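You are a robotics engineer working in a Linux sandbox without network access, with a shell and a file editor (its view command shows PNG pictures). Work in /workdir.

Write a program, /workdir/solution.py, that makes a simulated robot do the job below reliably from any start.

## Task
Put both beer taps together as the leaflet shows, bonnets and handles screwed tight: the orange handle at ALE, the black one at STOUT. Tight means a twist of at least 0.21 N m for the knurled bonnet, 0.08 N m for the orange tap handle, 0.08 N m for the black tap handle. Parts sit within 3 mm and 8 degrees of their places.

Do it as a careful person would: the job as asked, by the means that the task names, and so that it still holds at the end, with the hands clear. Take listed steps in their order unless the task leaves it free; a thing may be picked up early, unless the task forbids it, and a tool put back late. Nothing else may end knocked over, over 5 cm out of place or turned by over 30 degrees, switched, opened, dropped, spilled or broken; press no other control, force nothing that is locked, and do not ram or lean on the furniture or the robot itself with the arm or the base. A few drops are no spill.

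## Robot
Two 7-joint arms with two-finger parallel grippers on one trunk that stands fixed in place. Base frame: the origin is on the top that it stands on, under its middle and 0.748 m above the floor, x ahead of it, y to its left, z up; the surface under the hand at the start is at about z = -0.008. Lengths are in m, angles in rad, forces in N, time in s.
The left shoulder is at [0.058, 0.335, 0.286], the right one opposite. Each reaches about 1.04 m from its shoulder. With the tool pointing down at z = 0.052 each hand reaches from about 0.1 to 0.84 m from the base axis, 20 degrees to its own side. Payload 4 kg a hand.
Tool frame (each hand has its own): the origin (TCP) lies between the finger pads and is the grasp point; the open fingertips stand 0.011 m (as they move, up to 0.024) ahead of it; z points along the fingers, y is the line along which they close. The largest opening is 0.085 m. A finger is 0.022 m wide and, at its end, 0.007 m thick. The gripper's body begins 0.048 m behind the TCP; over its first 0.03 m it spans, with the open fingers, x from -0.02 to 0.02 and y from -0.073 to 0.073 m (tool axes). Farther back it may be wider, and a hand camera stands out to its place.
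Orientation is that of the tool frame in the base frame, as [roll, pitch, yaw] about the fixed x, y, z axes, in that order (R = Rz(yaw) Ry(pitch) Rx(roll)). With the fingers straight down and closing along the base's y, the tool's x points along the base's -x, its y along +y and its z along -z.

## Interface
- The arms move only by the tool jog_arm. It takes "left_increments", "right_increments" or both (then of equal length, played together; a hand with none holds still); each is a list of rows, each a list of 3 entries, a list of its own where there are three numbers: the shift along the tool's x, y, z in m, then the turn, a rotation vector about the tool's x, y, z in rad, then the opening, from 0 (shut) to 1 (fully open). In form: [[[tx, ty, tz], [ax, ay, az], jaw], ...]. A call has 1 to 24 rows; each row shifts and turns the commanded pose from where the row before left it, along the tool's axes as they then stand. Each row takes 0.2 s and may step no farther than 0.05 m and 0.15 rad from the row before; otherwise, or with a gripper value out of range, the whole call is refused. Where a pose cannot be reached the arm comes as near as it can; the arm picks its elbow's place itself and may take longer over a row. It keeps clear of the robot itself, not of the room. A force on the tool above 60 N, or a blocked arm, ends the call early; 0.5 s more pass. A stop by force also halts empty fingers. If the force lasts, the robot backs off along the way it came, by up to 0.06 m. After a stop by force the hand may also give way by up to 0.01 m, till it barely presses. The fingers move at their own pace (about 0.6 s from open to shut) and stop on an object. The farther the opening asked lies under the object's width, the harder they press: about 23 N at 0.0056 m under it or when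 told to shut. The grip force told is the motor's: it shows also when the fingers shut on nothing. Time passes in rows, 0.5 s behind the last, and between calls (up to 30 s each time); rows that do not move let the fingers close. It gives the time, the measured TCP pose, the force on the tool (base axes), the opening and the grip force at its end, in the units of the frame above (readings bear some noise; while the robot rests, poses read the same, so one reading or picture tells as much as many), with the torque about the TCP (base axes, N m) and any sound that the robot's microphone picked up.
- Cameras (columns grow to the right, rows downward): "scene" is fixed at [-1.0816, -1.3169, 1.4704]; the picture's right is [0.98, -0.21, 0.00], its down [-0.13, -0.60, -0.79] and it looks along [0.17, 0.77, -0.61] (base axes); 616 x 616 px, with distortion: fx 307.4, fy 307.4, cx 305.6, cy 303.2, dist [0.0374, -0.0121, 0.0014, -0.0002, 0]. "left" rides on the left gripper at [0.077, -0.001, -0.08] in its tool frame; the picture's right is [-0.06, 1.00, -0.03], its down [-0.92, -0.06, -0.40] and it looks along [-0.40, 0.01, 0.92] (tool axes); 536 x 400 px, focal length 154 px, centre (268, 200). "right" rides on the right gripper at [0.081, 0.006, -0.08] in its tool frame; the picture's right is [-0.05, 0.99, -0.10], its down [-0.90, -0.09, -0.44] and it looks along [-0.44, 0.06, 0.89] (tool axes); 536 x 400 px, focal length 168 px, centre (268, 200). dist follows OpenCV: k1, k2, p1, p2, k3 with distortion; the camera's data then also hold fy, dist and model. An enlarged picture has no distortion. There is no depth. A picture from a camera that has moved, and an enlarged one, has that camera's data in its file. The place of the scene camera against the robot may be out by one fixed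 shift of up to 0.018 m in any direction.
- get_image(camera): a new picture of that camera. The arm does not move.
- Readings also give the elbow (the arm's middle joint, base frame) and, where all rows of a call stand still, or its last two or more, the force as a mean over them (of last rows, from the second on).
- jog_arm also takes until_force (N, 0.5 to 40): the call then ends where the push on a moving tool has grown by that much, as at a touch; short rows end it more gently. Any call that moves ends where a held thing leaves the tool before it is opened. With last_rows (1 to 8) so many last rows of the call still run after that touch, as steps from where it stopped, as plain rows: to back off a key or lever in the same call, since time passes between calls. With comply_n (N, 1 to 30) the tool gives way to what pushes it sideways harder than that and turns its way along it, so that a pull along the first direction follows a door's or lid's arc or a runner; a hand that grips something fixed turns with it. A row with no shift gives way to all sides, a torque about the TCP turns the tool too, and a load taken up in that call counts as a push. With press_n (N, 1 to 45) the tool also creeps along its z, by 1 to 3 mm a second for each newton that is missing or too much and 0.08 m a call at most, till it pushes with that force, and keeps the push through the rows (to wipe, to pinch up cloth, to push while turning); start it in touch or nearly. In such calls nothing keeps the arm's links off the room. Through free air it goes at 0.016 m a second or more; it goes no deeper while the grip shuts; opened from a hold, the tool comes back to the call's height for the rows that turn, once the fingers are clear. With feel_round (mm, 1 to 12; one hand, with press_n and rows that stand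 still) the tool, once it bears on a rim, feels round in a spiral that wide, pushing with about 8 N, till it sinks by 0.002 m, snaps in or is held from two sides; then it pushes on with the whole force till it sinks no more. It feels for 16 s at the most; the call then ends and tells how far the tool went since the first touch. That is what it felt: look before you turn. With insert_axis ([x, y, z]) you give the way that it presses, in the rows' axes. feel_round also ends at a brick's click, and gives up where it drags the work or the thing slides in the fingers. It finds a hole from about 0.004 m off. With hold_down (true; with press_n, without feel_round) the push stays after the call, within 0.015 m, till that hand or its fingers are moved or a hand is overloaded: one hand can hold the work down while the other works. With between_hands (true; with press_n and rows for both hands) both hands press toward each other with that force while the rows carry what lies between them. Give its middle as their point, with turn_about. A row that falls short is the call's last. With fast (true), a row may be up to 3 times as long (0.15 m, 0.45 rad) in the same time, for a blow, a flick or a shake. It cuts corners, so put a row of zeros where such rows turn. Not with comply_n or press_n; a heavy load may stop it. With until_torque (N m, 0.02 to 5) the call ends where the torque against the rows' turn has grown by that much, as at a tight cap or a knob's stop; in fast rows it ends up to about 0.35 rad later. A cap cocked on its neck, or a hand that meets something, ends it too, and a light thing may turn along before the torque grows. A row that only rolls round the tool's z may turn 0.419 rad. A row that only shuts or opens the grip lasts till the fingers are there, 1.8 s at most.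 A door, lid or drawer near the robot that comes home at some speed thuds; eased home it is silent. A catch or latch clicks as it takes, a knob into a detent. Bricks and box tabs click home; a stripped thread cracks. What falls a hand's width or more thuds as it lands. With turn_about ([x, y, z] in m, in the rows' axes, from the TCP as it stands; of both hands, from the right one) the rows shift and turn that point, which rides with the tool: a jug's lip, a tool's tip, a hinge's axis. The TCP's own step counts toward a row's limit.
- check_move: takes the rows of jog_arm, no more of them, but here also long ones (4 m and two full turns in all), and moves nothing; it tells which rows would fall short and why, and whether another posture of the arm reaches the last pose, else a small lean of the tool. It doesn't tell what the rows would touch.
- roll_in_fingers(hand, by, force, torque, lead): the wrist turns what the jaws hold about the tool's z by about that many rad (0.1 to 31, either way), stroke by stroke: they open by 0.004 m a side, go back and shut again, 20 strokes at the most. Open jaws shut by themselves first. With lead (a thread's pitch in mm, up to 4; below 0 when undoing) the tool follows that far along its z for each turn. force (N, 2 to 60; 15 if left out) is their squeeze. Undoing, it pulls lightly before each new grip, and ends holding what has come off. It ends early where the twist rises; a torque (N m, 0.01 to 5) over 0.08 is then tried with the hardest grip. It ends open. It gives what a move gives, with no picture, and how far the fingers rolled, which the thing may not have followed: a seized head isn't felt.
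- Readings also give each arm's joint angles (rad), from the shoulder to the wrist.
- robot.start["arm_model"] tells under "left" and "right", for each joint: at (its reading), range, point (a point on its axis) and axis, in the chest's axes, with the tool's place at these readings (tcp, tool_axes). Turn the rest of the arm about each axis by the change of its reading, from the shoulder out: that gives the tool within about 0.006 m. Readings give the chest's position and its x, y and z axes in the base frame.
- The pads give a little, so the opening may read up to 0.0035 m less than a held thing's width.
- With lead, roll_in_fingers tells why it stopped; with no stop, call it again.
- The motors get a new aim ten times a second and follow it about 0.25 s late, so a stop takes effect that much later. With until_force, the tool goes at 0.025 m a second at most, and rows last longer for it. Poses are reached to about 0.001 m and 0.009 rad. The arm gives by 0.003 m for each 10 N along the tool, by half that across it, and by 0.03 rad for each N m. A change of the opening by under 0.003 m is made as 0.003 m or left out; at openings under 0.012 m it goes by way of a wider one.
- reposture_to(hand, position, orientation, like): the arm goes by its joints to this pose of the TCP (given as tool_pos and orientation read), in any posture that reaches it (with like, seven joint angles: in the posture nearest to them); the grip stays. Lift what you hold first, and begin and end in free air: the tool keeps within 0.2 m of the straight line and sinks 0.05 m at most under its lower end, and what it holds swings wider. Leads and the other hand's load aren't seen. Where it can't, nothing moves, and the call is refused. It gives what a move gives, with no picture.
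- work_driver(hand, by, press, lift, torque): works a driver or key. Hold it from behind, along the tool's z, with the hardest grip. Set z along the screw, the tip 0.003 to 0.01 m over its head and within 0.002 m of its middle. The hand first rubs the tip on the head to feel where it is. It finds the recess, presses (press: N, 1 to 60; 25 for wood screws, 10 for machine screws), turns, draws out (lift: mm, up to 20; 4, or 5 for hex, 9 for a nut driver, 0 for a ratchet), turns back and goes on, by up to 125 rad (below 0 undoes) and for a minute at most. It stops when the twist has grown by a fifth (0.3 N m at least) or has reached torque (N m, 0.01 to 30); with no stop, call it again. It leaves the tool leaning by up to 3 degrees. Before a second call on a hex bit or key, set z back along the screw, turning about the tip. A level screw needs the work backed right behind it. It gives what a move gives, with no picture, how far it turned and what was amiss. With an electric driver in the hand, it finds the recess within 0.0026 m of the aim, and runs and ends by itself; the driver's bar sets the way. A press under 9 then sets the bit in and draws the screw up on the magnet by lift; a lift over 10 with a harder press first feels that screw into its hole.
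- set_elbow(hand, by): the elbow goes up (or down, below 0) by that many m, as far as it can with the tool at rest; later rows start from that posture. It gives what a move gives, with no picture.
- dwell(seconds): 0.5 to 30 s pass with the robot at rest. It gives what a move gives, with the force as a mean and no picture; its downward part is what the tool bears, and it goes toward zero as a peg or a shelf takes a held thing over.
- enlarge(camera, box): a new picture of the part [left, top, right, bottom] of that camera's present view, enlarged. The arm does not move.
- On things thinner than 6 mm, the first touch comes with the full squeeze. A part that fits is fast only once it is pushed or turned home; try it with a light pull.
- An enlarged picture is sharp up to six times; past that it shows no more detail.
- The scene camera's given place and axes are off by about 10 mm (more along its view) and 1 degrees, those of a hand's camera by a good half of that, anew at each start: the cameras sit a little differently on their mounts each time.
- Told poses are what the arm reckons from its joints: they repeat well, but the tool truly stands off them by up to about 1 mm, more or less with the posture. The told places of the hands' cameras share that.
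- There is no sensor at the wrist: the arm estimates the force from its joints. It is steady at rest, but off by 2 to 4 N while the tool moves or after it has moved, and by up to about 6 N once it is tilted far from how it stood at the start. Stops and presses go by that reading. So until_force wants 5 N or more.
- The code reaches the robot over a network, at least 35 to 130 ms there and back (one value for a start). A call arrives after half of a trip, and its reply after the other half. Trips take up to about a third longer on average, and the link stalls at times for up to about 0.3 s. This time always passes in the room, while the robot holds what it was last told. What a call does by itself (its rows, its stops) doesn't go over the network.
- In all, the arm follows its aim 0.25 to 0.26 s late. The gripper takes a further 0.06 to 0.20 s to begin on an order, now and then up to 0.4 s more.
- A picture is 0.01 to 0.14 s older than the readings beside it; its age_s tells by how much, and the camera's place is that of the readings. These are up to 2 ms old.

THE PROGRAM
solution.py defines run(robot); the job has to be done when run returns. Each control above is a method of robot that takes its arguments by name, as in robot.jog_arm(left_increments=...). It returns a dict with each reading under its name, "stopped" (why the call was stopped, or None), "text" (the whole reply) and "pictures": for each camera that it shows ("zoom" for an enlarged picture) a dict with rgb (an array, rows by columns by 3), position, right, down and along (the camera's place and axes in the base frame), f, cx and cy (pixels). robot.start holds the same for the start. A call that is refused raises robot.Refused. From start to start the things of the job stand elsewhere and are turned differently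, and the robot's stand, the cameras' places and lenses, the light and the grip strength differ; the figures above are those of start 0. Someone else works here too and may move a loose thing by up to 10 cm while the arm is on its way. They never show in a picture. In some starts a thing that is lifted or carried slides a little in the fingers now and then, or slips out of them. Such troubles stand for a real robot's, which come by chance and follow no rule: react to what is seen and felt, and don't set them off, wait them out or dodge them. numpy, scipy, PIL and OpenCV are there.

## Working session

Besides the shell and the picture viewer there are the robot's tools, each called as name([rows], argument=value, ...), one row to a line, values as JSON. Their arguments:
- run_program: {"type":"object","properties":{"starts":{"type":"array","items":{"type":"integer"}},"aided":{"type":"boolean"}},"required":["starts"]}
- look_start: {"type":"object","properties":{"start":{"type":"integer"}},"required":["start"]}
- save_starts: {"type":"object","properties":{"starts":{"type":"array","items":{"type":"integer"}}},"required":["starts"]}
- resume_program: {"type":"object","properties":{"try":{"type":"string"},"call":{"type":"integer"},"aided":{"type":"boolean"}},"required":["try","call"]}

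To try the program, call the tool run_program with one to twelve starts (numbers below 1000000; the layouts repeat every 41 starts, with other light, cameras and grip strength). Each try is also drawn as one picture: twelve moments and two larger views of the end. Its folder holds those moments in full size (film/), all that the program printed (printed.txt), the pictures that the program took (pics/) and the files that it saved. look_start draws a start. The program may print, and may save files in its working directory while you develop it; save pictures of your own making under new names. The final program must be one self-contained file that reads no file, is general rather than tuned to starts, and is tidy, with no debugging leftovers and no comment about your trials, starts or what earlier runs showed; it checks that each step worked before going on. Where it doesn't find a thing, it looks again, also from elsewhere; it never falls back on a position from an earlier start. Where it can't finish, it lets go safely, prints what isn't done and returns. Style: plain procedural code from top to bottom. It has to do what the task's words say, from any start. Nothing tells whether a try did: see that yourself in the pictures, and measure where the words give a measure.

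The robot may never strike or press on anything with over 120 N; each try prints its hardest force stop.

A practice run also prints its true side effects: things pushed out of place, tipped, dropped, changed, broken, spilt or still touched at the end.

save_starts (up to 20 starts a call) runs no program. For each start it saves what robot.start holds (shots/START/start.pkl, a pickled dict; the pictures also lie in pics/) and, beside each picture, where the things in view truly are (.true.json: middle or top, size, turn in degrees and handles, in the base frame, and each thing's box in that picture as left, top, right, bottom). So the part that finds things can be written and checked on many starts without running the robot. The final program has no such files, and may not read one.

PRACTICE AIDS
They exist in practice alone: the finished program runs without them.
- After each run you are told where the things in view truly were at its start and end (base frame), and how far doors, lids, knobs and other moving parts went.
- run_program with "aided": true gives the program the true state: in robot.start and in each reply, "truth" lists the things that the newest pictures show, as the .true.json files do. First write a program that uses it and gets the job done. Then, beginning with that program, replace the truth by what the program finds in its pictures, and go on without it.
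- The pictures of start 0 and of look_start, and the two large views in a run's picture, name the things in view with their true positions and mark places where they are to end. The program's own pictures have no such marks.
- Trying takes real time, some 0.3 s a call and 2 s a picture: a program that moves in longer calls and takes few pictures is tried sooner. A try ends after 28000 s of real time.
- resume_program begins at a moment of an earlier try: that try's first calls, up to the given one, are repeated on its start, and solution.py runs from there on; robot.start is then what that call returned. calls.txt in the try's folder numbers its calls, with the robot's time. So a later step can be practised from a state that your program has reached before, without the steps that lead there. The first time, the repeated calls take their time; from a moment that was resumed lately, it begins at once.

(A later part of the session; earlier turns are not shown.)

```bash
cd /workdir && cat src/e_look.py src/f_find.py src/g_scene.py
```

```text
# ---------------------------------------------------------------- taking pictures

def view_of(job, arm, picture):
    fingers = finger_boxes(finger_gap(job, arm)) + HAND_BOXES[:1]
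    blockers = [box(tool_pose(job, arm), *corners) for corners in fingers]
    return make_view(picture, arm.lens, blockers + arm_solids(job, job.arms[OTHER[arm.hand]]))


def snap(job, arm):
    return view_of(job, arm, job.robot.get_image(camera=arm.hand)["pictures"][arm.hand])


def snap_window(job, arm, middle, share):
    """An enlarged view of this share of the picture's width, about a pixel."""
    half = arm.lens.frame * share / 2
    middle = np.clip(middle, half, arm.lens.frame - half)
    window = [int(round(edge)) for edge in (*(middle - half), *(middle + half))]
    return view_of(job, arm, job.robot.enlarge(camera=arm.hand, box=window)["pictures"]["zoom"])


def whole_view(arm, pose):
    return Record(tool=pose, lens=arm.lens, f=arm.lens.f, centre=arm.lens.frame / 2)


def snap_at(job, arm, thing, margin=0.01):
    """An enlarged view of where a thing is thought to be."""
    view = whole_view(arm, tool_pose(job, arm))
    place, axes = thing.pose
    points = outline(thing.kind, axes.T @ (eye_of(view)[0] - place) / thing.size)[0]
    points = place + points @ axes.T * thing.size
    pixels = project(view, (points[:, None] + margin * np.array([X, -X, Y, -Y])).reshape(-1, 3))
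    share = np.clip((np.ptp(pixels, axis=0) / arm.lens.frame).max(), 1 / 6, 0.9)
    return snap_window(job, arm, (pixels.min(axis=0) + pixels.max(axis=0)) / 2, share)


def snap_around(job, arm, place):
    """Four enlarged views that meet at a place."""
    middle = project(whole_view(arm, tool_pose(job, arm)), place)
    return [snap_window(job, arm, middle + 0.155 * arm.lens.frame * (u, v), 1 / 3)
            for u in (-1, 1) for v in (-1, 1)]


def go_look(job, arm, target, far, steep, roll=None, lean=0.0, after=(), thing=None):
    """Takes a camera to about this far from a target, with a free line of sight.

    It looks about steep rad off the vertical, and from another side than the views after
    which it comes.
    """
    across = unit(np.cross(Z, target - shoulder(arm.hand)))
    sights = np.array([Z] + [turn(bearing * Z) @ turn(slope * Y) @ Z for slope in (0.2, 0.4, 0.6, 0.8)
                             for bearing in np.arange(12) * np.pi / 6])
    turns = np.array([turn(tilt * across) @ turn(yaw * Z) @ DOWN
                      for tilt in (0, -0.4, 0.4, 0.75) for yaw in np.arange(18) * np.pi / 9])
    sight, axes = np.tile(sights, (len(turns), 1)), np.repeat(turns, len(sights), axis=0)
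    ray = np.einsum("ni,nij->nj", -sight, axes)
    usable = (ray[:, 0] > -0.4) & (ray[:, 0] < 0.15) & (np.abs(ray[:, 1]) < 0.45)
    rim, others = target + circle(0.012, 0, 6)[0], scenery(job, thing)
    blocked = np.tile([hidden(others, target + far * s, rim).mean() for s in sights], len(turns))
    solids = obstacles(job, arm)
    for extra in (0, 0.07, 0.16):
        places = target + (far + extra) * sight - axes @ arm.lens.pose[0]
        rolls = posture(arm.hand, places, axes)[0][:, 6]
        cost = 4 * np.abs(angle(sight, Z) - steep) + 12 * blocked
        cost += (12 if lean else 3) * angle(axes[..., 2], -turn(lean * across) @ Z)
        cost += length(places - arm.aim[0])
        cost += 0.3 * np.abs(rolls - wrist_roll(job, arm)) if roll is None else 3 * np.abs(rolls - roll)
        for view in after:
            cost += 8 * np.maximum(0.7 - angle(sight, eye_of(view)[0] - target), 0)
        order = np.flatnonzero(usable & (slack(arm.hand, places, axes) > 0.1))
        order = order[np.argsort(cost[order])][:200]
        order = order[clearance(arm.hand, solids, places[order], axes[order], arm.gap, arm.load) > 0.018]
        if any(travel(job, arm, (places[k], axes[k])) for k in order[:30:6]):
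            return True
    return False


def close_views(job, arm, thing, steep, margin=0.012):
    """Enlarged views of a thing from two sides."""
    views = []
    for _ in range(2):
        if go_look(job, arm, thing.pose[0], 0.21, steep, after=views, thing=thing):
            views.append(snap_at(job, arm, thing, margin))
    return views


# ---------------------------------------------------------------- searching

PLAN = 768
LEAST_SCORE = {"lever": 0.3, "washer": 0.52, "bonnet": 0.4, "collar": 0.52,
               "orange handle": 0.3, "black handle": 0.3}


def plan_of(views, solids):
    """The edges in views from one eye, laid on the table at 1 mm a cell.

    Each cell holds its edge's doubled direction as a complex number no longer than 1.
    """
    eye = eye_of(views[0])[0]
    ticks = (np.arange(PLAN) - (PLAN - 1) / 2) * MM
    points = eye * [1, 1, 0] + ticks[None, :, None] * X + ticks[:, None, None] * Y
    field, shows = np.zeros((PLAN, PLAN), np.complex64), np.zeros((PLAN, PLAN), np.float32)
    for view in views:
        pixels = project(view, points)
        image, inside = sample(view.image, pixels), in_picture(view, pixels, 1)
        rise = cv2.Sobel(image, -1, 1, 0, scale=0.125) + 1j * cv2.Sobel(image, -1, 0, 1, scale=0.125)
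        rise = np.sum(rise[inside] ** 2, axis=1)
        field[inside], shows[inside] = rise / (np.abs(rise) + (3 * view.grain) ** 2), 1
    probes = points[3::6, 3::6].reshape(-1, 3)
    free = ~hidden(solids + views[0].blockers, eye, probes + 0.02 / eye[2] * (eye - probes))
    shows *= np.kron(free.reshape(PLAN // 6, -1), np.ones((6, 6)))
    return Record(eye=eye, field=field, shows=shows)


def agreement(plans, thing, headings, cell):
    """For each cell of each plan: how well both halves of an outline suit it, and at what heading."""
    cells = PLAN // cell
    fields = fft2([plan.field.reshape(cells, cell, cells, cell).mean(axis=(1, 3)) for plan in plans])
    waves = np.fft.fftfreq(cells).astype(np.float32)
    fields *= np.exp(-8 * (waves ** 2 + waves[:, None] ** 2))
    axes, height = thing.pose[1], np.mean([plan.eye[2] for plan in plans])
    points, tangents = (part @ axes.T @ [1, 1j, 0] for part in outline(thing.kind, axes.T @ [1, 2, 2000]))
    points *= thing.size * height / (height - face_height(thing) - 5 * MM) / MM / cell
    best, best_heading = np.zeros((2, *fields.shape), np.float32)
    for heading in headings:
        spots, stamps = points * np.exp(1j * heading), np.zeros((2, cells, cells), np.complex64)
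        np.add.at(stamps, tuple(np.rint([points.real > 0, spots.imag, spots.real]).astype(int)),
                  -2 * (tangents * np.exp(1j * heading)) ** 2 / len(points))
        score = np.minimum(*(ifft2(fields * np.conj(half)).real for half in fft2(stamps)))
        best_heading[score > best] = heading
        best = np.maximum(best, score)
    return np.stack([best, best_heading, [plan.shows[::cell, ::cell] for plan in plans]], axis=-1)


def face_height(thing):
    """The height of the outline that a thing shows from above."""
    place, axes = thing.pose
    return place[2] + np.median(outline(thing.kind, axes.T @ [1, 2, 2000])[0] @ axes[2]) * thing.size


def matches(plans, thing, headings, lifts, cell, count):
    """The poses, lifted and turned, in which a thing's outline suits all the plans best."""
    eyes = np.array([plan.eye[:2] for plan in plans])
    corner, step = eyes.min(axis=0) - 0.36, cell * MM
    shape = tuple(int(n) for n in (np.ptp(eyes, axis=0) + 0.72) / step)
    maps = agreement(plans, thing, headings, cell)
    best = np.zeros((3, *shape[::-1]), np.float32)
    for lift in lifts:
        total, seen, top, heading = np.zeros((4, *shape[::-1]), np.float32)
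        for plan, one in zip(plans, maps):
            grown = plan.eye[2] / (plan.eye[2] - face_height(thing) - lift)
            start = (corner - plan.eye[:2]) * grown / step + (len(one) - 1) / 2
            score, turned, shows = cv2.split(cv2.warpAffine(
                one, np.column_stack([grown * np.eye(2), start]), shape, flags=cv2.WARP_INVERSE_MAP))
            score *= shows
            heading, top = np.where(score > top, turned, heading), np.maximum(score, top)
            total, seen = total + score, seen + shows
        total /= seen + 0.5
        best = np.where(total > best[0], [total, heading, np.full_like(total, lift)], best)
    rows, columns = np.nonzero((best[0] > 0.05) & (best[0] == cv2.dilate(best[0], np.ones((15, 15)))))
    found = []
    for k in np.argsort(-best[0, rows, columns])[:count]:
        score, heading, lift = best[:, rows[k], columns[k]]
        place = np.array([*(corner + step * np.array([columns[k], rows[k]])), thing.pose[0][2] + lift])
        found.append(placed(thing, (place, turn(heading * Z) @ thing.pose[1])))
        found[-1].rough = score
    return found


def warmth(thing, marks, views, solids):
    """How much more red than blue a thing shows at some marks, glints aside."""
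    points, found = thing.pose[0] + marks @ thing.pose[1].T * thing.size, [0.0]
    for view in views:
        pixels = project(view, points)
        red, green, blue = sample(view.rgb, pixels[None])[0].T + 1.0
        shows = in_picture(view, pixels) & ~hidden(solids + view.blockers, eye_of(view)[0], points)
        found += list(((red - blue) / (red + blue))[shows & (green < 235)])
    return np.median(found)


def colours_suit(part, views, solids):
    """Whether a part shows brass, orange, or neither, where it should."""
    def warm(radius, heights):
        return warmth(part, np.vstack([circle(radius, z, 8)[0] for z in heights]), views, solids)

    if part.kind in HANDLES:
        orange = warm(5, range(-25, 40, 8)) > 0.48
        return orange == (part.kind == "orange handle") and warm(5, (-46, -42)) > 0.42
    if part.kind == "lever":
        return warm(2, range(-12, 28, 5)) > 0.42
    brass = warm(7, [HALF_HEIGHT[part.kind] * part.pose[1][2, 2]]) > 0.3
    return part.kind == "bonnet" or brass == (part.kind == "collar")


def is_lying(part):
    return abs(part.pose[1][2, 2]) < 0.7


def variants(part):
    """Other readings of the same edges: leaning, higher or lower, or upside down."""
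    place, axes = part.pose
    if is_lying(part):
        return [placed(part, (place + lift * Z, turn(tilt * np.cross(Z, axes[:, 2])) @ axes))
                for lift, tilt in ((0.008, 0), (-0.006, 0), (0.004, -0.2), (0.004, 0.2))]
    foot = HALF_HEIGHT[part.kind] * part.size * Z
    leans = [placed(part, (place - foot + turn(0.1 * way) @ foot, turn(0.1 * way) @ axes))
             for way in (X, -X, Y, -Y)]
    return [placed(part, (place, axes @ turn(np.pi * X)))] if part.kind == "bonnet" else leans


def fit_part(part, views, solids, reach=0.003):
    """The part fitted where it lies. Its score is 0 if it hardly shows or has no room there."""
    freedom = [0.005, 0.005, 0.005, *(0.2 * (1 - part.pose[1][:, 2] ** 2)), 0]
    best = fit(part, views, reach, freedom, solids)
    for _ in range(2):
        if best.score < 0.55:
            others = [fit(guess, views, reach, freedom, solids) for guess in variants(part)]
            part = best = best_of([best] + others)
    if best.seen < 0.8 or distance(solids, best.pose[0]) < (-0.008 if part.kind in BOARD_SEAT else 0.001):
        best.score = 0
    return best


def resting_poses(job, kind):
    """The ways in which a kind of part can rest on the table, each with the headings to try."""
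    half, radius = HALF_HEIGHT[kind], max(r for r, _ in SECTION[kind])
    if kind in HANDLES or kind == "lever":
        ways = [(1.55, 0.9 * radius, np.arange(0, 2 * np.pi, 0.09))]
    else:
        ways = [(tilt, half, [0]) for tilt in ((0, np.pi) if kind == "bonnet" else (0,))]
        ways.append((np.pi / 2, radius, np.arange(0, 2 * np.pi, 0.2)))
    return [(Record(kind=kind, size=job.size, pose=((job.table + height * job.size) * Z, turn(tilt * X))),
             headings) for tilt, height, headings in ways]


def find_boards(job, plans, views):
    """Puts the drying boards that show on the map, with the levers and washers on them."""
    lying = Record(kind="board", size=job.size, pose=((job.table + BOARD * job.size) * Z, np.eye(3)))
    seats = []
    for guess in matches(plans, lying, np.arange(0, np.pi, 0.05), [0], 3, 4):
        board = fit(guess, views, 0.004, [0.004, 0.004, 0.0005, 0, 0, 0.05, 0], job.fixed)
        if board.score < 0.65 or board.seen < 1:
            continue
        known = [thing for thing in job.things
                 if thing.kind == "board" and length(thing.pose[0] - board.pose[0]) < 0.115]
        ways = []
        for half in (0, np.pi):
            way = placed(board, (board.pose[0], board.pose[1] @ turn(half * Z)))
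            way.seats = [Record(kind=kind, size=job.size,
                                pose=compose(way.pose, (seat * job.size, turn(np.pi / 2 * Z))))
                         for kind, seat in BOARD_SEAT.items()]
            way.score = sum(fit_part(seat, views, job.fixed).score for seat in way.seats)
            way.score += sum(0.1 * thing.pose[1][:, 0] @ way.pose[1][:, 0] for thing in known)
            ways.append(way)
        job.things = [thing for thing in job.things if not among(thing, known)] + [best_of(ways)]
        seats += best_of(ways).seats
    return seats


def loose_parts(job, kinds=SECTION):
    fitted = [part for tap in job.taps for part in tap.parts.values()]
    return [thing for thing in job.things if thing.kind in kinds and not among(thing, fitted)]


def forget(job, gone):
    job.things = [thing for thing in job.things if thing is not gone]


def find_parts(job, stations):
    """Takes parts that have gone off the map, and puts the missing ones on it where they show."""
    plans = [plan_of(views, job.fixed) for views in stations]
    views = sum(stations, [])
    seats = find_boards(job, plans, views)
    for part in loose_parts(job):
        found = fit_part(part, views, scenery(job, part))
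        if found.seen > 1.5 and found.score < LEAST_SCORE[part.kind]:
            forget(job, part)
    for kind in (*HANDLES, "lever", "washer", "collar", "bonnet"):
        wanted = (1 if kind in HANDLES else 2) - sum(thing.kind == kind for thing in job.things)
        if wanted < 1:
            continue
        searches = (matches(plans, thing, headings, np.arange(0, 0.024, 0.003), 2, 6)
                    for thing, headings in resting_poses(job, kind))
        for guesses in chain([[seat for seat in seats if seat.kind == kind]], searches):
            solids = scenery(job)
            found = [fit_part(guess, views, solids) for guess in guesses if colours_suit(guess, views, solids)]
            for part in sorted(found, key=lambda part: -part.score):
                taken = any(length(thing.pose[0] - part.pose[0]) < 0.008 for thing in job.things
                            if thing.kind in SECTION)
                if wanted and not taken and part.score > LEAST_SCORE[kind]:
                    job.things.append(part)
                    wanted -= 1
            if not wanted:
                break


# ---------------------------------------------------------------- getting to know the bench

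def find_label(views):
    """The label, if it shows, with its x axis toward the stand's back plate."""
    label = Record(kind="label", size=MM, pose=BASE)
    guesses = matches([plan_of(views, [])], label, np.arange(0, np.pi, 0.04), [0], 3, 6)
    label = best_of([fit(guess, views, 0.008, [0.01, 0.01, 0, 0, 0, 0.1, 0.06]) for guess in guesses])
    if label.score < 0.66 or label.seen < 0.7:
        return None
    stands = [Record(kind="stand", size=label.size, pose=(label.pose[0], label.pose[1] @ turn(half * Z)))
              for half in (0, np.pi)]
    stand = best_of([fit(stand, views, 0.006, [0.003, 0.003, 0.003, 0, 0, 0.01, 0.01]) for stand in stands])
    return Record(kind="label", size=label.size, pose=(label.pose[0], stand.pose[1]))


def find_leaflet(stand, views):
    """The leaflet: a light sheet that leans somewhere behind the stand."""
    points = outline("leaflet", Z)[0][::5] * MM
    inward = 0.03 * unit(points.mean(axis=0) - points)
    ahead, aside = np.meshgrid(np.arange(0.15, 0.55, 0.0125), np.arange(-0.4, 0.4, 0.02))
    places = stand.pose[0] + (ahead.reshape(-1, 1) * X + aside.reshape(-1, 1) * Y
                              - PLATE * MM * Z) @ stand.pose[1].T
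    guesses = []
    for heading in np.arange(-0.6, 0.61, 0.06):
        axes, score = stand.pose[1] @ turn(heading * Z), 0
        for view in views:
            pixels = [project(view, places[:, None] + (points + way) @ axes.T) for way in (inward, -inward)]
            inner, outer = (sample(view.image, some).min(axis=2) for some in pixels)
            shows = in_picture(view, pixels[0]) & in_picture(view, pixels[1])
            score += np.mean(np.tanh((inner - outer - 1) / 2) * shows, axis=1)
        guesses.append(Record(kind="leaflet", size=MM, pose=(places[score.argmax()], axes), score=score.max()))
    guesses.sort(key=lambda guess: -guess.score)
    return best_of([fit(guess, views, 0.03, [0.02, 0.02, 0, 0, 0, 0.1, 0.06]) for guess in guesses[:4]])


def wall_behind(stand, leaflet):
    """Where the wall may begin: behind both the leaflet and the robot's shoulders."""
    ahead = unit(stand.pose[1][:, 0] + leaflet.pose[1][:, 0])
    begins = max(leaflet.pose[0] @ ahead + 0.09, *(shoulder(hand) @ ahead + 0.12 for hand in HANDS))
    return box((begins * ahead, swing(X, ahead)), (0, -1500, -100), (300, 1500, 1500))


def calibrate_camera(job, arm, label):
    """Looks at the label with the hand turned six ways, to learn how the camera sits."""
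    views = []
    for _ in range(3):
        rolls = np.linspace(2.4, -2.4, 6) * np.copysign(1, wrist_roll(job, arm))
        for roll, lean, far in zip(rolls, (0.4, -0.4) * 3, (0.26, 0.38, 0.26) * 2):
            if go_look(job, arm, label.pose[0], far, 0.4, roll, lean, views[-2:]):
                views.append(snap_at(job, arm, label, 0.03))
        seen = label
        for offsets in ((-0.014, 0, 0.014), (0,)):
            guesses = [placed(seen, shifted(seen.pose, seen.pose[1] @ [x, y, 0]))
                       for x in offsets for y in offsets]
            rough = [best_of(fit(guess, [view], 0.008, [0.01, 0.01, 0.01, 0, 0, 0.05, 0]) for guess in guesses)
                     for view in views]
            sightings = [(view, fit(guess, [view], 0.002, [0.01, 0.01, 0.01, 0.02, 0.02, 0.1, 0]))
                         for view, guess in zip(views, rough)]
            sightings = [(view, found) for view, found in sightings if found.score > 0.72]
            if len(sightings) > 2:
                seen = calibrate(arm.lens, sightings)
        if len(sightings) > 4 and seen.misfit < 1.5:
            return seen
    return None


def survey(job, arm, shift=0.0):
    """Views from three stations over an arm's half of the bench."""
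    places = [job.stand.pose[0] + job.stand.pose[1] @ [x + shift, y * (1 + 3 * shift) + shift, 0]
              for x in (-0.02, 0.2) for y in (-0.32, 0, 0.32)]
    places.sort(key=lambda place: SIDE[arm.hand] * place[1])
    return [snap_around(job, arm, place) for place in places[3:] if go_look(job, arm, place, 0.41, 0)]


def find_stand(job, arm):
    """Looks over the bench from high up till the label shows, and finds the leaflet behind it."""
    wides = list(job.first_views)
    for x, y in ((0.2, 0), (0.4, 0.1), (0.17, 0.17), (0.17, -0.17), (0.42, -0.15), (0.42, 0.35)):
        place = np.array([x, y, 0])
        if go_look(job, arm, place, 0.44, 0, roll=2.2):
            wides.append(snap(job, arm))
            label = find_label(snap_around(job, arm, place))
            if label:
                return label, find_leaflet(label, wides)
    return None, None


def map_stand(job, label, leaflet):
    job.stand = Record(kind="stand", pose=label.pose, size=label.size)
    job.size, job.table = label.size, label.pose[0][2] - PLATE * label.size
    job.fixed = ROBOT_BODY + solids_of(job.stand) + solids_of(leaflet)


def slab(top):
    return box(BASE, (-1, -1.5, -0.1), (1.5, 1.5, top), 1)


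def learn_bench(job):
    """Finds the stand, calibrates both hand cameras and puts the parts on the map."""
    job.keep_out = [slab(0.3), box(BASE, (600, -900, 0), (900, 900, 900))]
    for arm in job.arms.values():
        move(job, arm, shifted(arm.aim, max(0.39 - arm.aim[0][2], 0) * Z))
    first = job.arms["left"]
    use(job, first)
    travel(job, first, ready_pose(first))
    reposture(job, first, ready_pose(first))
    label, leaflet = find_stand(job, first)
    if not label:
        return False
    map_stand(job, label, leaflet)
    job.keep_out = [slab(0.12), wall_behind(label, leaflet)]
    stations = []
    for arm in job.arms.values():
        use(job, arm)
        label = calibrate_camera(job, arm, label)
        if not label:
            return False
        map_stand(job, label, leaflet)
        stations += survey(job, arm)
    job.keep_out[0] = slab(job.table)
    job.keep_out += solids_of(placed(leaflet, compose(leaflet.pose, (0.012 * (Z - X), BASE[1]))))
    ale, stout = sorted(NECKS, key=lambda neck: -warmth(
        label, rectangle(-10, 10, -35, 35, 0)[0] + neck[1] * Y, sum(stations, []), []))
    job.taps = [Record(name=name, handle=handle, parts={}, jammed=False, kind="neck", size=job.size,
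                       pose=compose(label.pose, (neck * job.size, BASE[1])))
                for name, handle, neck in zip(("ALE", "STOUT"), HANDLES, (ale, stout))]
    find_parts(job, stations)
    return True


def look_near(job, arm, place):
    """Brings the map up to date around a place."""
    place = place * [1, 1, 0] + job.table * Z
    stations = []
    for _ in range(3):
        if go_look(job, arm, place, 0.34, 0.35, after=[views[0] for views in stations]):
            stations.append(snap_around(job, arm, place))
    if stations:
        find_parts(job, stations)


def look_everywhere(job, shift):
    stations = []
    for arm in sorted(job.arms.values(), key=lambda arm: arm.parked):
        use(job, arm)
        stations += survey(job, arm, shift)
    if stations:
        find_parts(job, stations)
```

```bash
cd /workdir && cat src/h_grip.py src/i_fit.py
```

```text
# ---------------------------------------------------------------- taking hold

# Where a part can be held, best first: the height on its axis, its width there and how far
# the fingertips reach past that spot (mm), and the fingers' angle to the axis (degrees).
HANDLE_HOLDS = [(36, 26.5, 12, 0), (-12, 20.5, 7, 90), (0, 22.5, 7, 90), (-28, 19, 7, 90), (-42, 19, 7, 90)]
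HOLDS = {
    "lever": [(12, 7.8, 8, 0), (25, 7.8, 5, 0), (7, 7.8, 3.5, 90)],
    "washer": [(0, 19.7, 3, 0), (0, 19.7, 3, 180)],
    "bonnet": [(0, 29.2, 4, 0), (0, 29.2, 4, 180)],
    "collar": [(0, 18.1, 3.4, 0), (0, 18.1, 3.4, 180)],
    "orange handle": HANDLE_HOLDS,
    "black handle": HANDLE_HOLDS,
}

# How high the middle of a part stands over the tap's neck once it is home, in mm.
HOME = {"lever": 3.7, "washer": 2.5, "bonnet": 0.8, "collar": 14.2, "orange handle": 72.0, "black handle": 72.0}
APPROACH = 0.055


def grips(part, pointing):
    """Ways to hold a part with the tool pointing about this way, the surest first."""
    place, axis = part.pose[0], part.pose[1][:, 2]
    level = unit(np.cross(Z + 1e-6 * X, axis))
    frame = np.column_stack([np.cross(level, axis), level, axis])
    found = []
    for tilt, spin in product(range(-165, 181, 15), range(0, 360, 15)):
        axes = frame @ turn(np.radians(spin) * Z) @ DOWN @ turn(np.radians(tilt) * Y)
        lean = angle(axes[:, 2], pointing)
        for rank, (at, width, depth, meeting) in enumerate(HOLDS[part.kind]):
            askew = abs(abs(tilt) - meeting)
            if lean > 0.85 or askew > (0 if part.kind in HANDLES and not meeting else 45):
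                continue
            asides = (0,) if meeting == 90 or part.kind in HANDLES else (0, -7, 7)
            for aside, share, play in product(asides, (1, 0.7, 0.4), (14, 7)):
                spot = np.array([aside * MM, 0, fingertip(width * part.size) - share * depth * part.size])
                found.append(Record(
                    pose=(place + at * part.size * axis - axes @ spot, axes), width=width * part.size,
                    gap=width * part.size + play * MM, way=-pointing if part.kind in BOARD_SEAT else -axes[:, 2],
                    cost=0.3 * rank + askew / 20 + 2 * lean + abs(aside) / 8 + 2 * (1 - share) + (14 - play) / 10))
    return sorted(found, key=lambda grip: grip.cost)


def as_load(part, pose):
    """A part in the axes of the tool that holds it; a plain ring has its top toward the hand."""
    place, axes = compose(invert(pose), part.pose)
    if part.kind in ("washer", "collar") and axes[2, 2] > 0:
        axes = axes @ turn(np.pi * X)
    return placed(part, (place, axes))


def heading_over(job, arm, tap, load):
    """The axes in which a hand can bring its load down on a tap; None if it can't."""
    if angle(load.pose[1][:, 2], -Z) > (0.2 if load.kind in HANDLES else 0.85):
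        return None
    headings = tap.pose[1] @ turn(np.radians(range(0, 360, 180 if load.kind == "lever" else 10))[:, None] * Z)
    place = tap.pose[0] + (HOME[load.kind] + 6) * job.size * Z
    places, axes = stacked([compose((place, heading), invert(load.pose)) for heading in headings])
    spare = np.minimum(slack(arm.hand, places, axes), slack(arm.hand, places + 0.07 * Z, axes))
    room = clearance(arm.hand, scenery(job) + job.keep_out, places, axes, 0.04)
    rolls = posture(arm.hand, places, axes)[0][:, 6]
    wanted = -2.6 if load.kind in TIGHT else np.clip(wrist_roll(job, arm), -1.5, 1.5)
    cost = np.where((spare > 0.08) & (room > 2 * MM), np.abs(rolls - wanted) - 400 * np.minimum(room, 0.006), 99)
    return headings[cost.argmin()] if cost.min() < 99 else None


def best_grip(job, arm, part, tap=None, pointing=-Z):
    """The grip with the most room that an arm can reach; with a tap, one that can fit the part on it."""
    solids = scenery(job, part) + job.keep_out
    if job.arms[OTHER[arm.hand]].load:
        solids = obstacles(job, arm)
    options = grips(part, pointing)
    if not options:
        return None
    places, axes = stacked([grip.pose for grip in options])
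    hovers = places + APPROACH * np.array([grip.way for grip in options])
    spare = np.minimum(slack(arm.hand, places, axes), slack(arm.hand, hovers, axes))
    rolls = np.abs(posture(arm.hand, places, axes)[0][:, 6])
    backs = np.array([0.004, 0.012, 0.024, 0.038, APPROACH])[:, None]
    best = None
    for k in np.flatnonzero(spare > 0.06):
        grip = options[k]
        grip.cost += 0.02 * rolls[k] + 3 * max(0.25 - spare[k], 0)
        grip.cost += 2 * sum(hand == arm.hand and length(pose[0] - places[k]) < 0.02
                             and length(turn_between(pose[1], axes[k])) < 0.5 for hand, pose in job.failed_grips)
        if best and grip.cost >= best.cost:
            continue
        if min(clearance(arm.hand, solids, places[k:k + 1], axes[k:k + 1], gap)[0]
               for gap in (grip.width + 1.5 * MM, grip.gap)) < 0.7 * MM:
            continue
        room = clearance(arm.hand, solids, places[k] + backs * grip.way, axes[[k] * 5], grip.gap).min()
        if room < MM or distance(job.fixed, part.pose[0] + backs * grip.way).min() < 5 * MM:
            continue
        eye = hovers[k] + axes[k] @ arm.lens.pose[0]
        grip.cost += 0.5 * max(4.5 - room / MM, 0) + 0.5 * hidden(solids, eye, part.pose[0][None])[0]
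        if (not best or grip.cost < best.cost) and (
                not tap or heading_over(job, arm, tap, as_load(part, grip.pose)) is not None):
            best = grip
    return best


def still_holds(job, arm):
    if arm.load and finger_gap(job, arm) < arm.load.width - 4.5 * MM:
        arm.load = None
    return bool(arm.load)


def see_load(job, arm, view):
    """Measures how a part sits in the fingers. False if it doesn't show there."""
    part, axes = carried(job, arm), tool_pose(job, arm)[1]
    pad = tool_pose(job, arm)[0] + 0.018 * axes[:, 2]
    fits = []
    for tilt, slide in product((0, 0.15, -0.15), (0, 0.004)):
        swung = turn(tilt * axes[:, 1])
        guess = placed(part, (pad + swung @ (part.pose[0] - pad) - slide * Z, swung @ part.pose[1]))
        fits.append(fit(guess, [view], 0.002, [0.002, 0.001, 0.0006, 0.01, 0.05, 0.01, 0.004], axes=axes))
        if fits[-1].score > LEAST_SCORE[part.kind] + 0.12:
            break
    found = best_of(fits)
    if found.score < 0.75 * LEAST_SCORE[part.kind]:
        return False
    arm.load.pose = compose(invert(tool_pose(job, arm)), found.pose)
    return True


def grasp(job, arm, part, grip):
    """Goes over a part, checks that it is still there, and shuts the fingers on it."""
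    arm.gap = grip.gap
    hover = shifted(grip.pose, APPROACH * grip.way)
    job.failed_grips.append((arm.hand, grip.pose))
    if not travel(job, arm, hover, [grip.pose]):
        return False
    found = fit(part, [snap_at(job, arm, part)], 0.003, [0.003, 0.003, 0, 0.01, 0.01, 0.03, 0],
                obstacles(job, arm, part), grip.pose[1])
    if found.seen < 0.4:
        found = part
    elif found.score < 0.7 * LEAST_SCORE[part.kind]:
        return False
    goal = shifted(grip.pose, found.pose[0] - part.pose[0])
    settle(job, arm, goal, until_force=8)
    if length(tool_pose(job, arm)[0] - goal[0]) < 2.5 * MM:
        set_gap(job, arm, 0)
        if -4.5 * MM < finger_gap(job, arm) - grip.width < 3 * MM:
            load = as_load(found, tool_pose(job, arm))
            place, axes = load.pose
            load.pose = place * [1, 0, 1], swing(axes[:, 2], unit(axes[:, 2] * [1, 0, 1])) @ axes
            load.width, arm.load = finger_gap(job, arm), load
            job.failed_grips.pop()
            return True
        set_gap(job, arm, grip.gap)
    move(job, arm, hover, 0.015)
    return False


def pick(job, arm, part, grip):
    if not grasp(job, arm, part, grip):
        return False
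    forget(job, part)
    move(job, arm, shifted(arm.aim, APPROACH * grip.way), 0.007)
    return still_holds(job, arm) and see_load(job, arm, snap_at(job, arm, carried(job, arm)))


def let_go(job, arm, way=Z):
    """Opens the fingers and draws the hand back."""
    arm.load = None
    set_gap(job, arm, finger_gap(job, arm) + 0.012)
    move(job, arm, shifted(arm.aim, 0.06 * way), 0.015)


def lay_down(job, arm):
    """Sets a hand's load on a free spot of the table, between the things that stand on it."""
    anchors = np.array([thing.pose[0] for thing in job.things + [job.stand]] + [shoulder(hand) for hand in HANDS])
    spots = np.vstack([anchors + share * (anchor - anchors) for anchor in anchors for share in (0.25, 0.5)])
    spots[:, 2] = job.table + 0.01
    roll = np.clip(wrist_roll(job, arm), -2, 2)
    axes = rolled(arm.hand, spots, np.tile(-Z, (len(spots), 1)), roll)
    cost = length(spots - arm.aim[0]) - 20 * distance(scenery(job), spots, 0.09)
    cost += 9 * (slack(arm.hand, spots, axes) < 0.15)
    hang = arm.load.pose[0][2] + HALF_HEIGHT[arm.load.kind] * job.size * abs(arm.load.pose[1][2, 2])
    for k in np.argsort(cost)[:40:4]:
        if travel(job, arm, (spots[k] + (hang + 0.03) * Z, axes[k])) or not still_holds(job, arm):
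            break
    if still_holds(job, arm):
        move(job, arm, shifted(arm.aim, (job.table + hang - arm.aim[0][2]) * Z), 0.003, until_force=6)
    let_go(job, arm)


def hand_over(job, giver, tap):
    """Passes a part to the other hand, which takes it by its top."""
    taker = job.arms[OTHER[giver.hand]]
    axis = turn(SIDE[giver.hand] * angle(giver.load.pose[1][:, 2], -Z) / 2 * X) @ Z
    for spot in np.array([(0.33, 0, 0.38), (0.3, 0, 0.46), (0.36, 0, 0.52)]):
        poses = [compose((spot, swing(Z, axis) @ turn(spin * Z)), invert(giver.load.pose))
                 for spin in np.arange(36) * np.pi / 18]
        pose = min(poses, key=lambda pose: angle(pose[1][:, 2], axis * [1, 1, -1])
                   - 3 * min(slack(giver.hand, *pose), 0.2) + 0.05 * abs(posture(giver.hand, *pose)[0][6]))
        if not still_holds(job, giver):
            return False
        use(job, giver)
        if not travel(job, giver, pose) or not see_load(job, giver, snap_at(job, giver, carried(job, giver))):
            continue
        part = carried(job, giver)
        grip = best_grip(job, taker, part, tap, -axis)
        if grip:
            wake(job, taker)
            if grasp(job, taker, part, grip):
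                let_go(job, giver, -giver.aim[1][:, 2])
                use(job, taker)
                return still_holds(job, taker)
    return False


def tidy_up(job, arm):
    """After a mishap: puts down what is still in a hand and looks what lies where."""
    for holder in job.arms.values():
        if still_holds(job, holder):
            arm = holder
            use(job, arm)
            lay_down(job, arm)
    place = arm.aim[0]
    use(job, arm)
    look_near(job, arm, place)


def plan_pick(job, parts, tap):
    """The cheapest choice of part, arm and grip; None if there is no grip on any of the parts."""
    plans = []
    for part, arm in product(parts, job.arms.values()):
        passed_on = part.kind in (*HANDLES, "lever") and is_lying(part)
        passed_on |= part.kind == "bonnet" and part.pose[1][2, 2] < -0.7
        grip = best_grip(job, arm, part, None if passed_on else tap)
        if grip:
            far = length(part.pose[0] - shoulder(arm.hand))
            plans.append(Record(part=part, arm=arm, grip=grip, passed_on=passed_on,
                                cost=grip.cost + 0.3 * arm.parked + 3 * max(far - 0.55, 0)))
    return min(plans, key=lambda plan: plan.cost, default=None)


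def inspect(job, arm, part):
    """Measures a part closely. If it is gone, looks for it round about."""
    found = fit_part(part, close_views(job, arm, part, 0.45), scenery(job, part))
    if found.score < 0.8 * LEAST_SCORE[part.kind]:
        forget(job, part)
        look_near(job, arm, part.pose[0])
        return False
    place, axes = found.pose
    upright = np.sign(axes[2, 2]) * Z
    part.pose = place, swing(axes[:, 2], upright) @ axes if angle(axes[:, 2], upright) < 0.04 else axes
    return True


def take(job, parts, tap):
    """Picks up one of some parts after a close look. Gives the arm that holds it, if any."""
    plan = plan_pick(job, parts, tap)
    if not plan:
        return None
    use(job, plan.arm)
    plan = inspect(job, plan.arm, plan.part) and plan_pick(job, [plan.part], tap)
    if not plan:
        return None
    use(job, plan.arm)
    if pick(job, plan.arm, plan.part, plan.grip):
        if not (tap and plan.passed_on):
            return plan.arm
        if hand_over(job, plan.arm, tap):
            return job.arms[OTHER[plan.arm.hand]]
    if not among(plan.part, job.things):
        tidy_up(job, plan.arm)
    return None


def set_aside(job, parts):
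    """Moves the first of some parts that can be gripped, and looks at the spot it has left."""
    for part in parts:
        arm = take(job, [part], None)
        if arm:
            tidy_up(job, arm)
            look_near(job, arm, part.pose[0])
            return


def fetch(job, tap, kind, attempt):
    """Gets a part into a hand that can fit it on a tap. Gives that arm, if any."""
    if not loose_parts(job, [kind]):
        look_everywhere(job, (0.05, -0.05, 0.0)[attempt % 3])
    for handle in HANDLES:
        if not loose_parts(job, [kind]) and handle not in job.looked_under:
            job.looked_under.append(handle)
            set_aside(job, loose_parts(job, [handle]))
    parts = loose_parts(job, [kind])
    if parts and not plan_pick(job, parts, tap):
        apart = [(distance(solids_of(other), parts[0].pose[0], 0.06), other)
                 for other in loose_parts(job) if other is not parts[0]]
        set_aside(job, [other for far, other in sorted(apart, key=lambda pair: pair[0]) if far < 0.06])
    return take(job, loose_parts(job, [kind]), tap)


# ---------------------------------------------------------------- fitting parts on a tap

# The twist, in N m, that counts as tight, and the one that the wrist aims at.
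TIGHT = {"bonnet": (0.21, 0.36), "orange handle": (0.08, 0.22), "black handle": (0.08, 0.22)}
PITCH = 1.5


def end_of(part, way):
    return part.pose[0] + way * HALF_HEIGHT[part.kind] * part.size * part.pose[1][:, 2]


def rise(tap, part):
    """How far a part stands over its place on a tap."""
    return part.pose[0][2] - tap.pose[0][2] - HOME[part.kind] * tap.size


def line_up(job, arm, tap, aside):
    """Holds a part's lower end just over the neck or stem, by a picture that shows both."""
    def over(target, height):
        mouth = end_of(target, 1) if target.kind == "lever" else target.pose[0]
        middle = mouth + (height + HALF_HEIGHT[arm.load.kind] * job.size) * Z
        return compose((middle, heading), invert(arm.load.pose))

    target, heading = tap.parts.get("lever", tap), heading_over(job, arm, tap, arm.load)
    if heading is None or not travel(job, arm, over(target, 0.035), [over(target, 0)]):
        return False
    view = snap_at(job, arm, carried(job, arm), 0.03)
    if not still_holds(job, arm) or not see_load(job, arm, view):
        return False
    found = fit(target, [view], 0.002, [0.002, 0.002, 0, 0.004, 0.004, 0, 0],
                scenery(job, target) + solids_of(carried(job, arm)))
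    if found.score < 0.35 or length(found.pose[0] - target.pose[0]) > 3 * MM:
        found = target
    goal = over(found, 0.003)
    settle(job, arm, shifted(goal, goal[1] @ aside * [1, 1, 0]), end_of(arm.load, -1))
    return still_holds(job, arm)


def twist(job, arm, angles, **options):
    """Turns a hand clockwise about its load's upright axis, through these angles."""
    middle, (place, axes) = compose(arm.aim, arm.load.pose)[0], arm.aim
    turns = turn(-np.array(angles)[:, None] * Z)
    return jog(job, arm, [(middle + one @ (place - middle), one @ axes) for one in turns], **options)


def find_slot(job, arm, tap):
    """Turns a lever to and fro under a light push till its tang drops into the slot."""
    down = (-Z @ arm.aim[1]).tolist()
    way = -np.copysign(0.4, wrist_roll(job, arm))
    for by in (0.15, -0.3, 0.15) + (way,) * 8:
        if rise(tap, carried(job, arm)) < 2 * MM:
            return
        twist(job, arm, np.linspace(0, by, 12), press_n=5, insert_axis=down)


def put_on(job, arm, tap):
    """Lowers a part into the neck or over the stem and lets go. False if it didn't go on."""
    for x, y in ((0, 0), (0, 0), (1, 0), (-1, 0), (0, 1), (0, -1), (2, 0), (-2, 0)):
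        if not line_up(job, arm, tap, np.array([x, y, 0]) * MM):
            return False
        before = rise(tap, carried(job, arm))
        move(job, arm, shifted(arm.aim, -(before + 1.5 * MM) * Z), 0.002, until_force=6)
        if not still_holds(job, arm):
            return False
        if before - rise(tap, carried(job, arm)) > 7 * MM:
            break
        move(job, arm, shifted(arm.aim, 0.03 * Z), 0.01)
    else:
        return False
    if arm.load.kind == "lever":
        find_slot(job, arm, tap)
    elif arm.load.kind in TIGHT and angle(arm.aim[1][:, 2], -Z) < 0.1 and rise(tap, carried(job, arm)) < 0.009:
        start_thread(job, arm)
    let_go(job, arm)
    return True


def start_thread(job, arm):
    """One long turn of the wrist under a light push."""
    angles = np.arange(0, min(2.7 - wrist_roll(job, arm), 5.2), 0.22)
    if len(angles) > 1:
        twist(job, arm, angles, press_n=4, until_torque=0.25)


def see_on_tap(job, arm, tap, kind):
    """The part as it sits on a tap, home or higher up; None if it isn't there."""
    home = Record(kind=kind, size=job.size, pose=shifted(tap.pose, HOME[kind] * job.size * Z))
    standing_in = placed(home, shifted(home.pose, 0.006 * Z))
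    job.things.append(standing_in)
    views = close_views(job, arm, standing_in, 0.7, 0.025)
    forget(job, standing_in)
    fits = []
    for lift in np.arange(0, 0.036, 0.005):
        fits.append(fit(placed(home, shifted(home.pose, lift * Z)), views, 0.003,
                        [0.002, 0.002, 0.004, 0.05, 0.05, 0, 0], scenery(job)))
    found = best_of(fits)
    return found if found.score > LEAST_SCORE[kind] and rise(tap, found) > -3 * MM else None


def grip_on_tap(job, arm, part):
    """Takes a part that sits on a tap from straight above, with the wrist wound back."""
    at, width, depth, _ = np.array(HOLDS[part.kind][0]) * job.size
    place = part.pose[0] + at * part.pose[1][:, 2] + (fingertip(width) - depth) * Z
    return any(grasp(job, arm, part, Record(pose=(place, rolled(arm.hand, place, -Z, roll)), width=width,
                                            gap=width + 0.012, way=Z)) for roll in (-2.6, -1.6, 0.0))


def roll_part(job, arm, by, torque):
    job.reading = job.robot.roll_in_fingers(hand=arm.hand, by=by, force=20, torque=torque,
                                            lead=float(np.copysign(PITCH, by)))
    arm.aim, arm.gap = tool_pose(job, arm), finger_gap(job, arm)
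    return job.reading["stopped"]


def tighten(job, arm):
    """Turns a part slowly against its seat. True once it has borne more than the twist it needs.

    The twist is read at rest, as the change in the wrist's moment when the fingers open.
    """
    need, aim = TIGHT[arm.load.kind]
    proofs = 0
    for _ in range(10):
        if wrist_roll(job, arm) > 2:
            jog(job, arm, [(arm.aim[0], arm.aim[1] @ turn(-0.3 * k * Z)) for k in (1, 2, 3, 4, 5, 5)])
        set_gap(job, arm, 0)
        poses = [(arm.aim[0], arm.aim[1] @ turn(0.022 * k * Z)) for k in range(1, 25)]
        stop = jog(job, arm, poses, until_torque=aim)
        held = job.reading[arm.hand + "_moment"][2]
        set_gap(job, arm, arm.load.width + 0.008)
        borne = held - job.reading[arm.hand + "_moment"][2]
        proofs += borne > need + 0.02 or (bool(stop) and borne > 0.7 * need)
        if proofs == 2:
            return True
    return False


def screw_home(job, arm, tap, part):
    """Screws a part down till it is tight, and sees that it is home; a cocked one is undone first."""
    kind, cocked = part.kind, False
    for _ in range(4):
        job.things.append(part)
        gripped = grip_on_tap(job, arm, part)
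        forget(job, part)
        tight = False
        if gripped and cocked:
            roll_part(job, arm, -9, 0.4)
        elif gripped:
            start_thread(job, arm)
            for _ in range(3):
                if roll_part(job, arm, 10, 1.5 * TIGHT[kind][0]):
                    tight = tighten(job, arm)
                    break
        if gripped:
            let_go(job, arm)
        part = see_on_tap(job, arm, tap, kind)
        if not part:
            return None
        if tight and rise(tap, part) < 2.2 * MM:
            return part
        cocked = tight
    job.things.append(part)
    tap.jammed = True
    return None


def install(job, tap, kind):
    """Fetches a part and fits it on a tap, again if need be, till it is seen to be home."""
    for attempt in range(8):
        arm = fetch(job, tap, kind, attempt)
        if not arm:
            continue
        went_on = put_on(job, arm, tap)
        place, part = arm.aim[0], None
        if went_on or not still_holds(job, arm):
            part = see_on_tap(job, arm, tap, kind)
        if part and kind in TIGHT and rise(tap, part) < 0.01:
            part = screw_home(job, arm, tap, part)
        if tap.jammed:
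            return False
        if still_holds(job, arm):
            tidy_up(job, arm)
        elif not part:
            look_near(job, arm, place)
        else:
            job.things.append(part)
            if rise(tap, part) < 2.2 * MM and angle(part.pose[1][:, 2], Z) < np.radians(7):
                tap.parts[kind] = part
                return True
    return False
```

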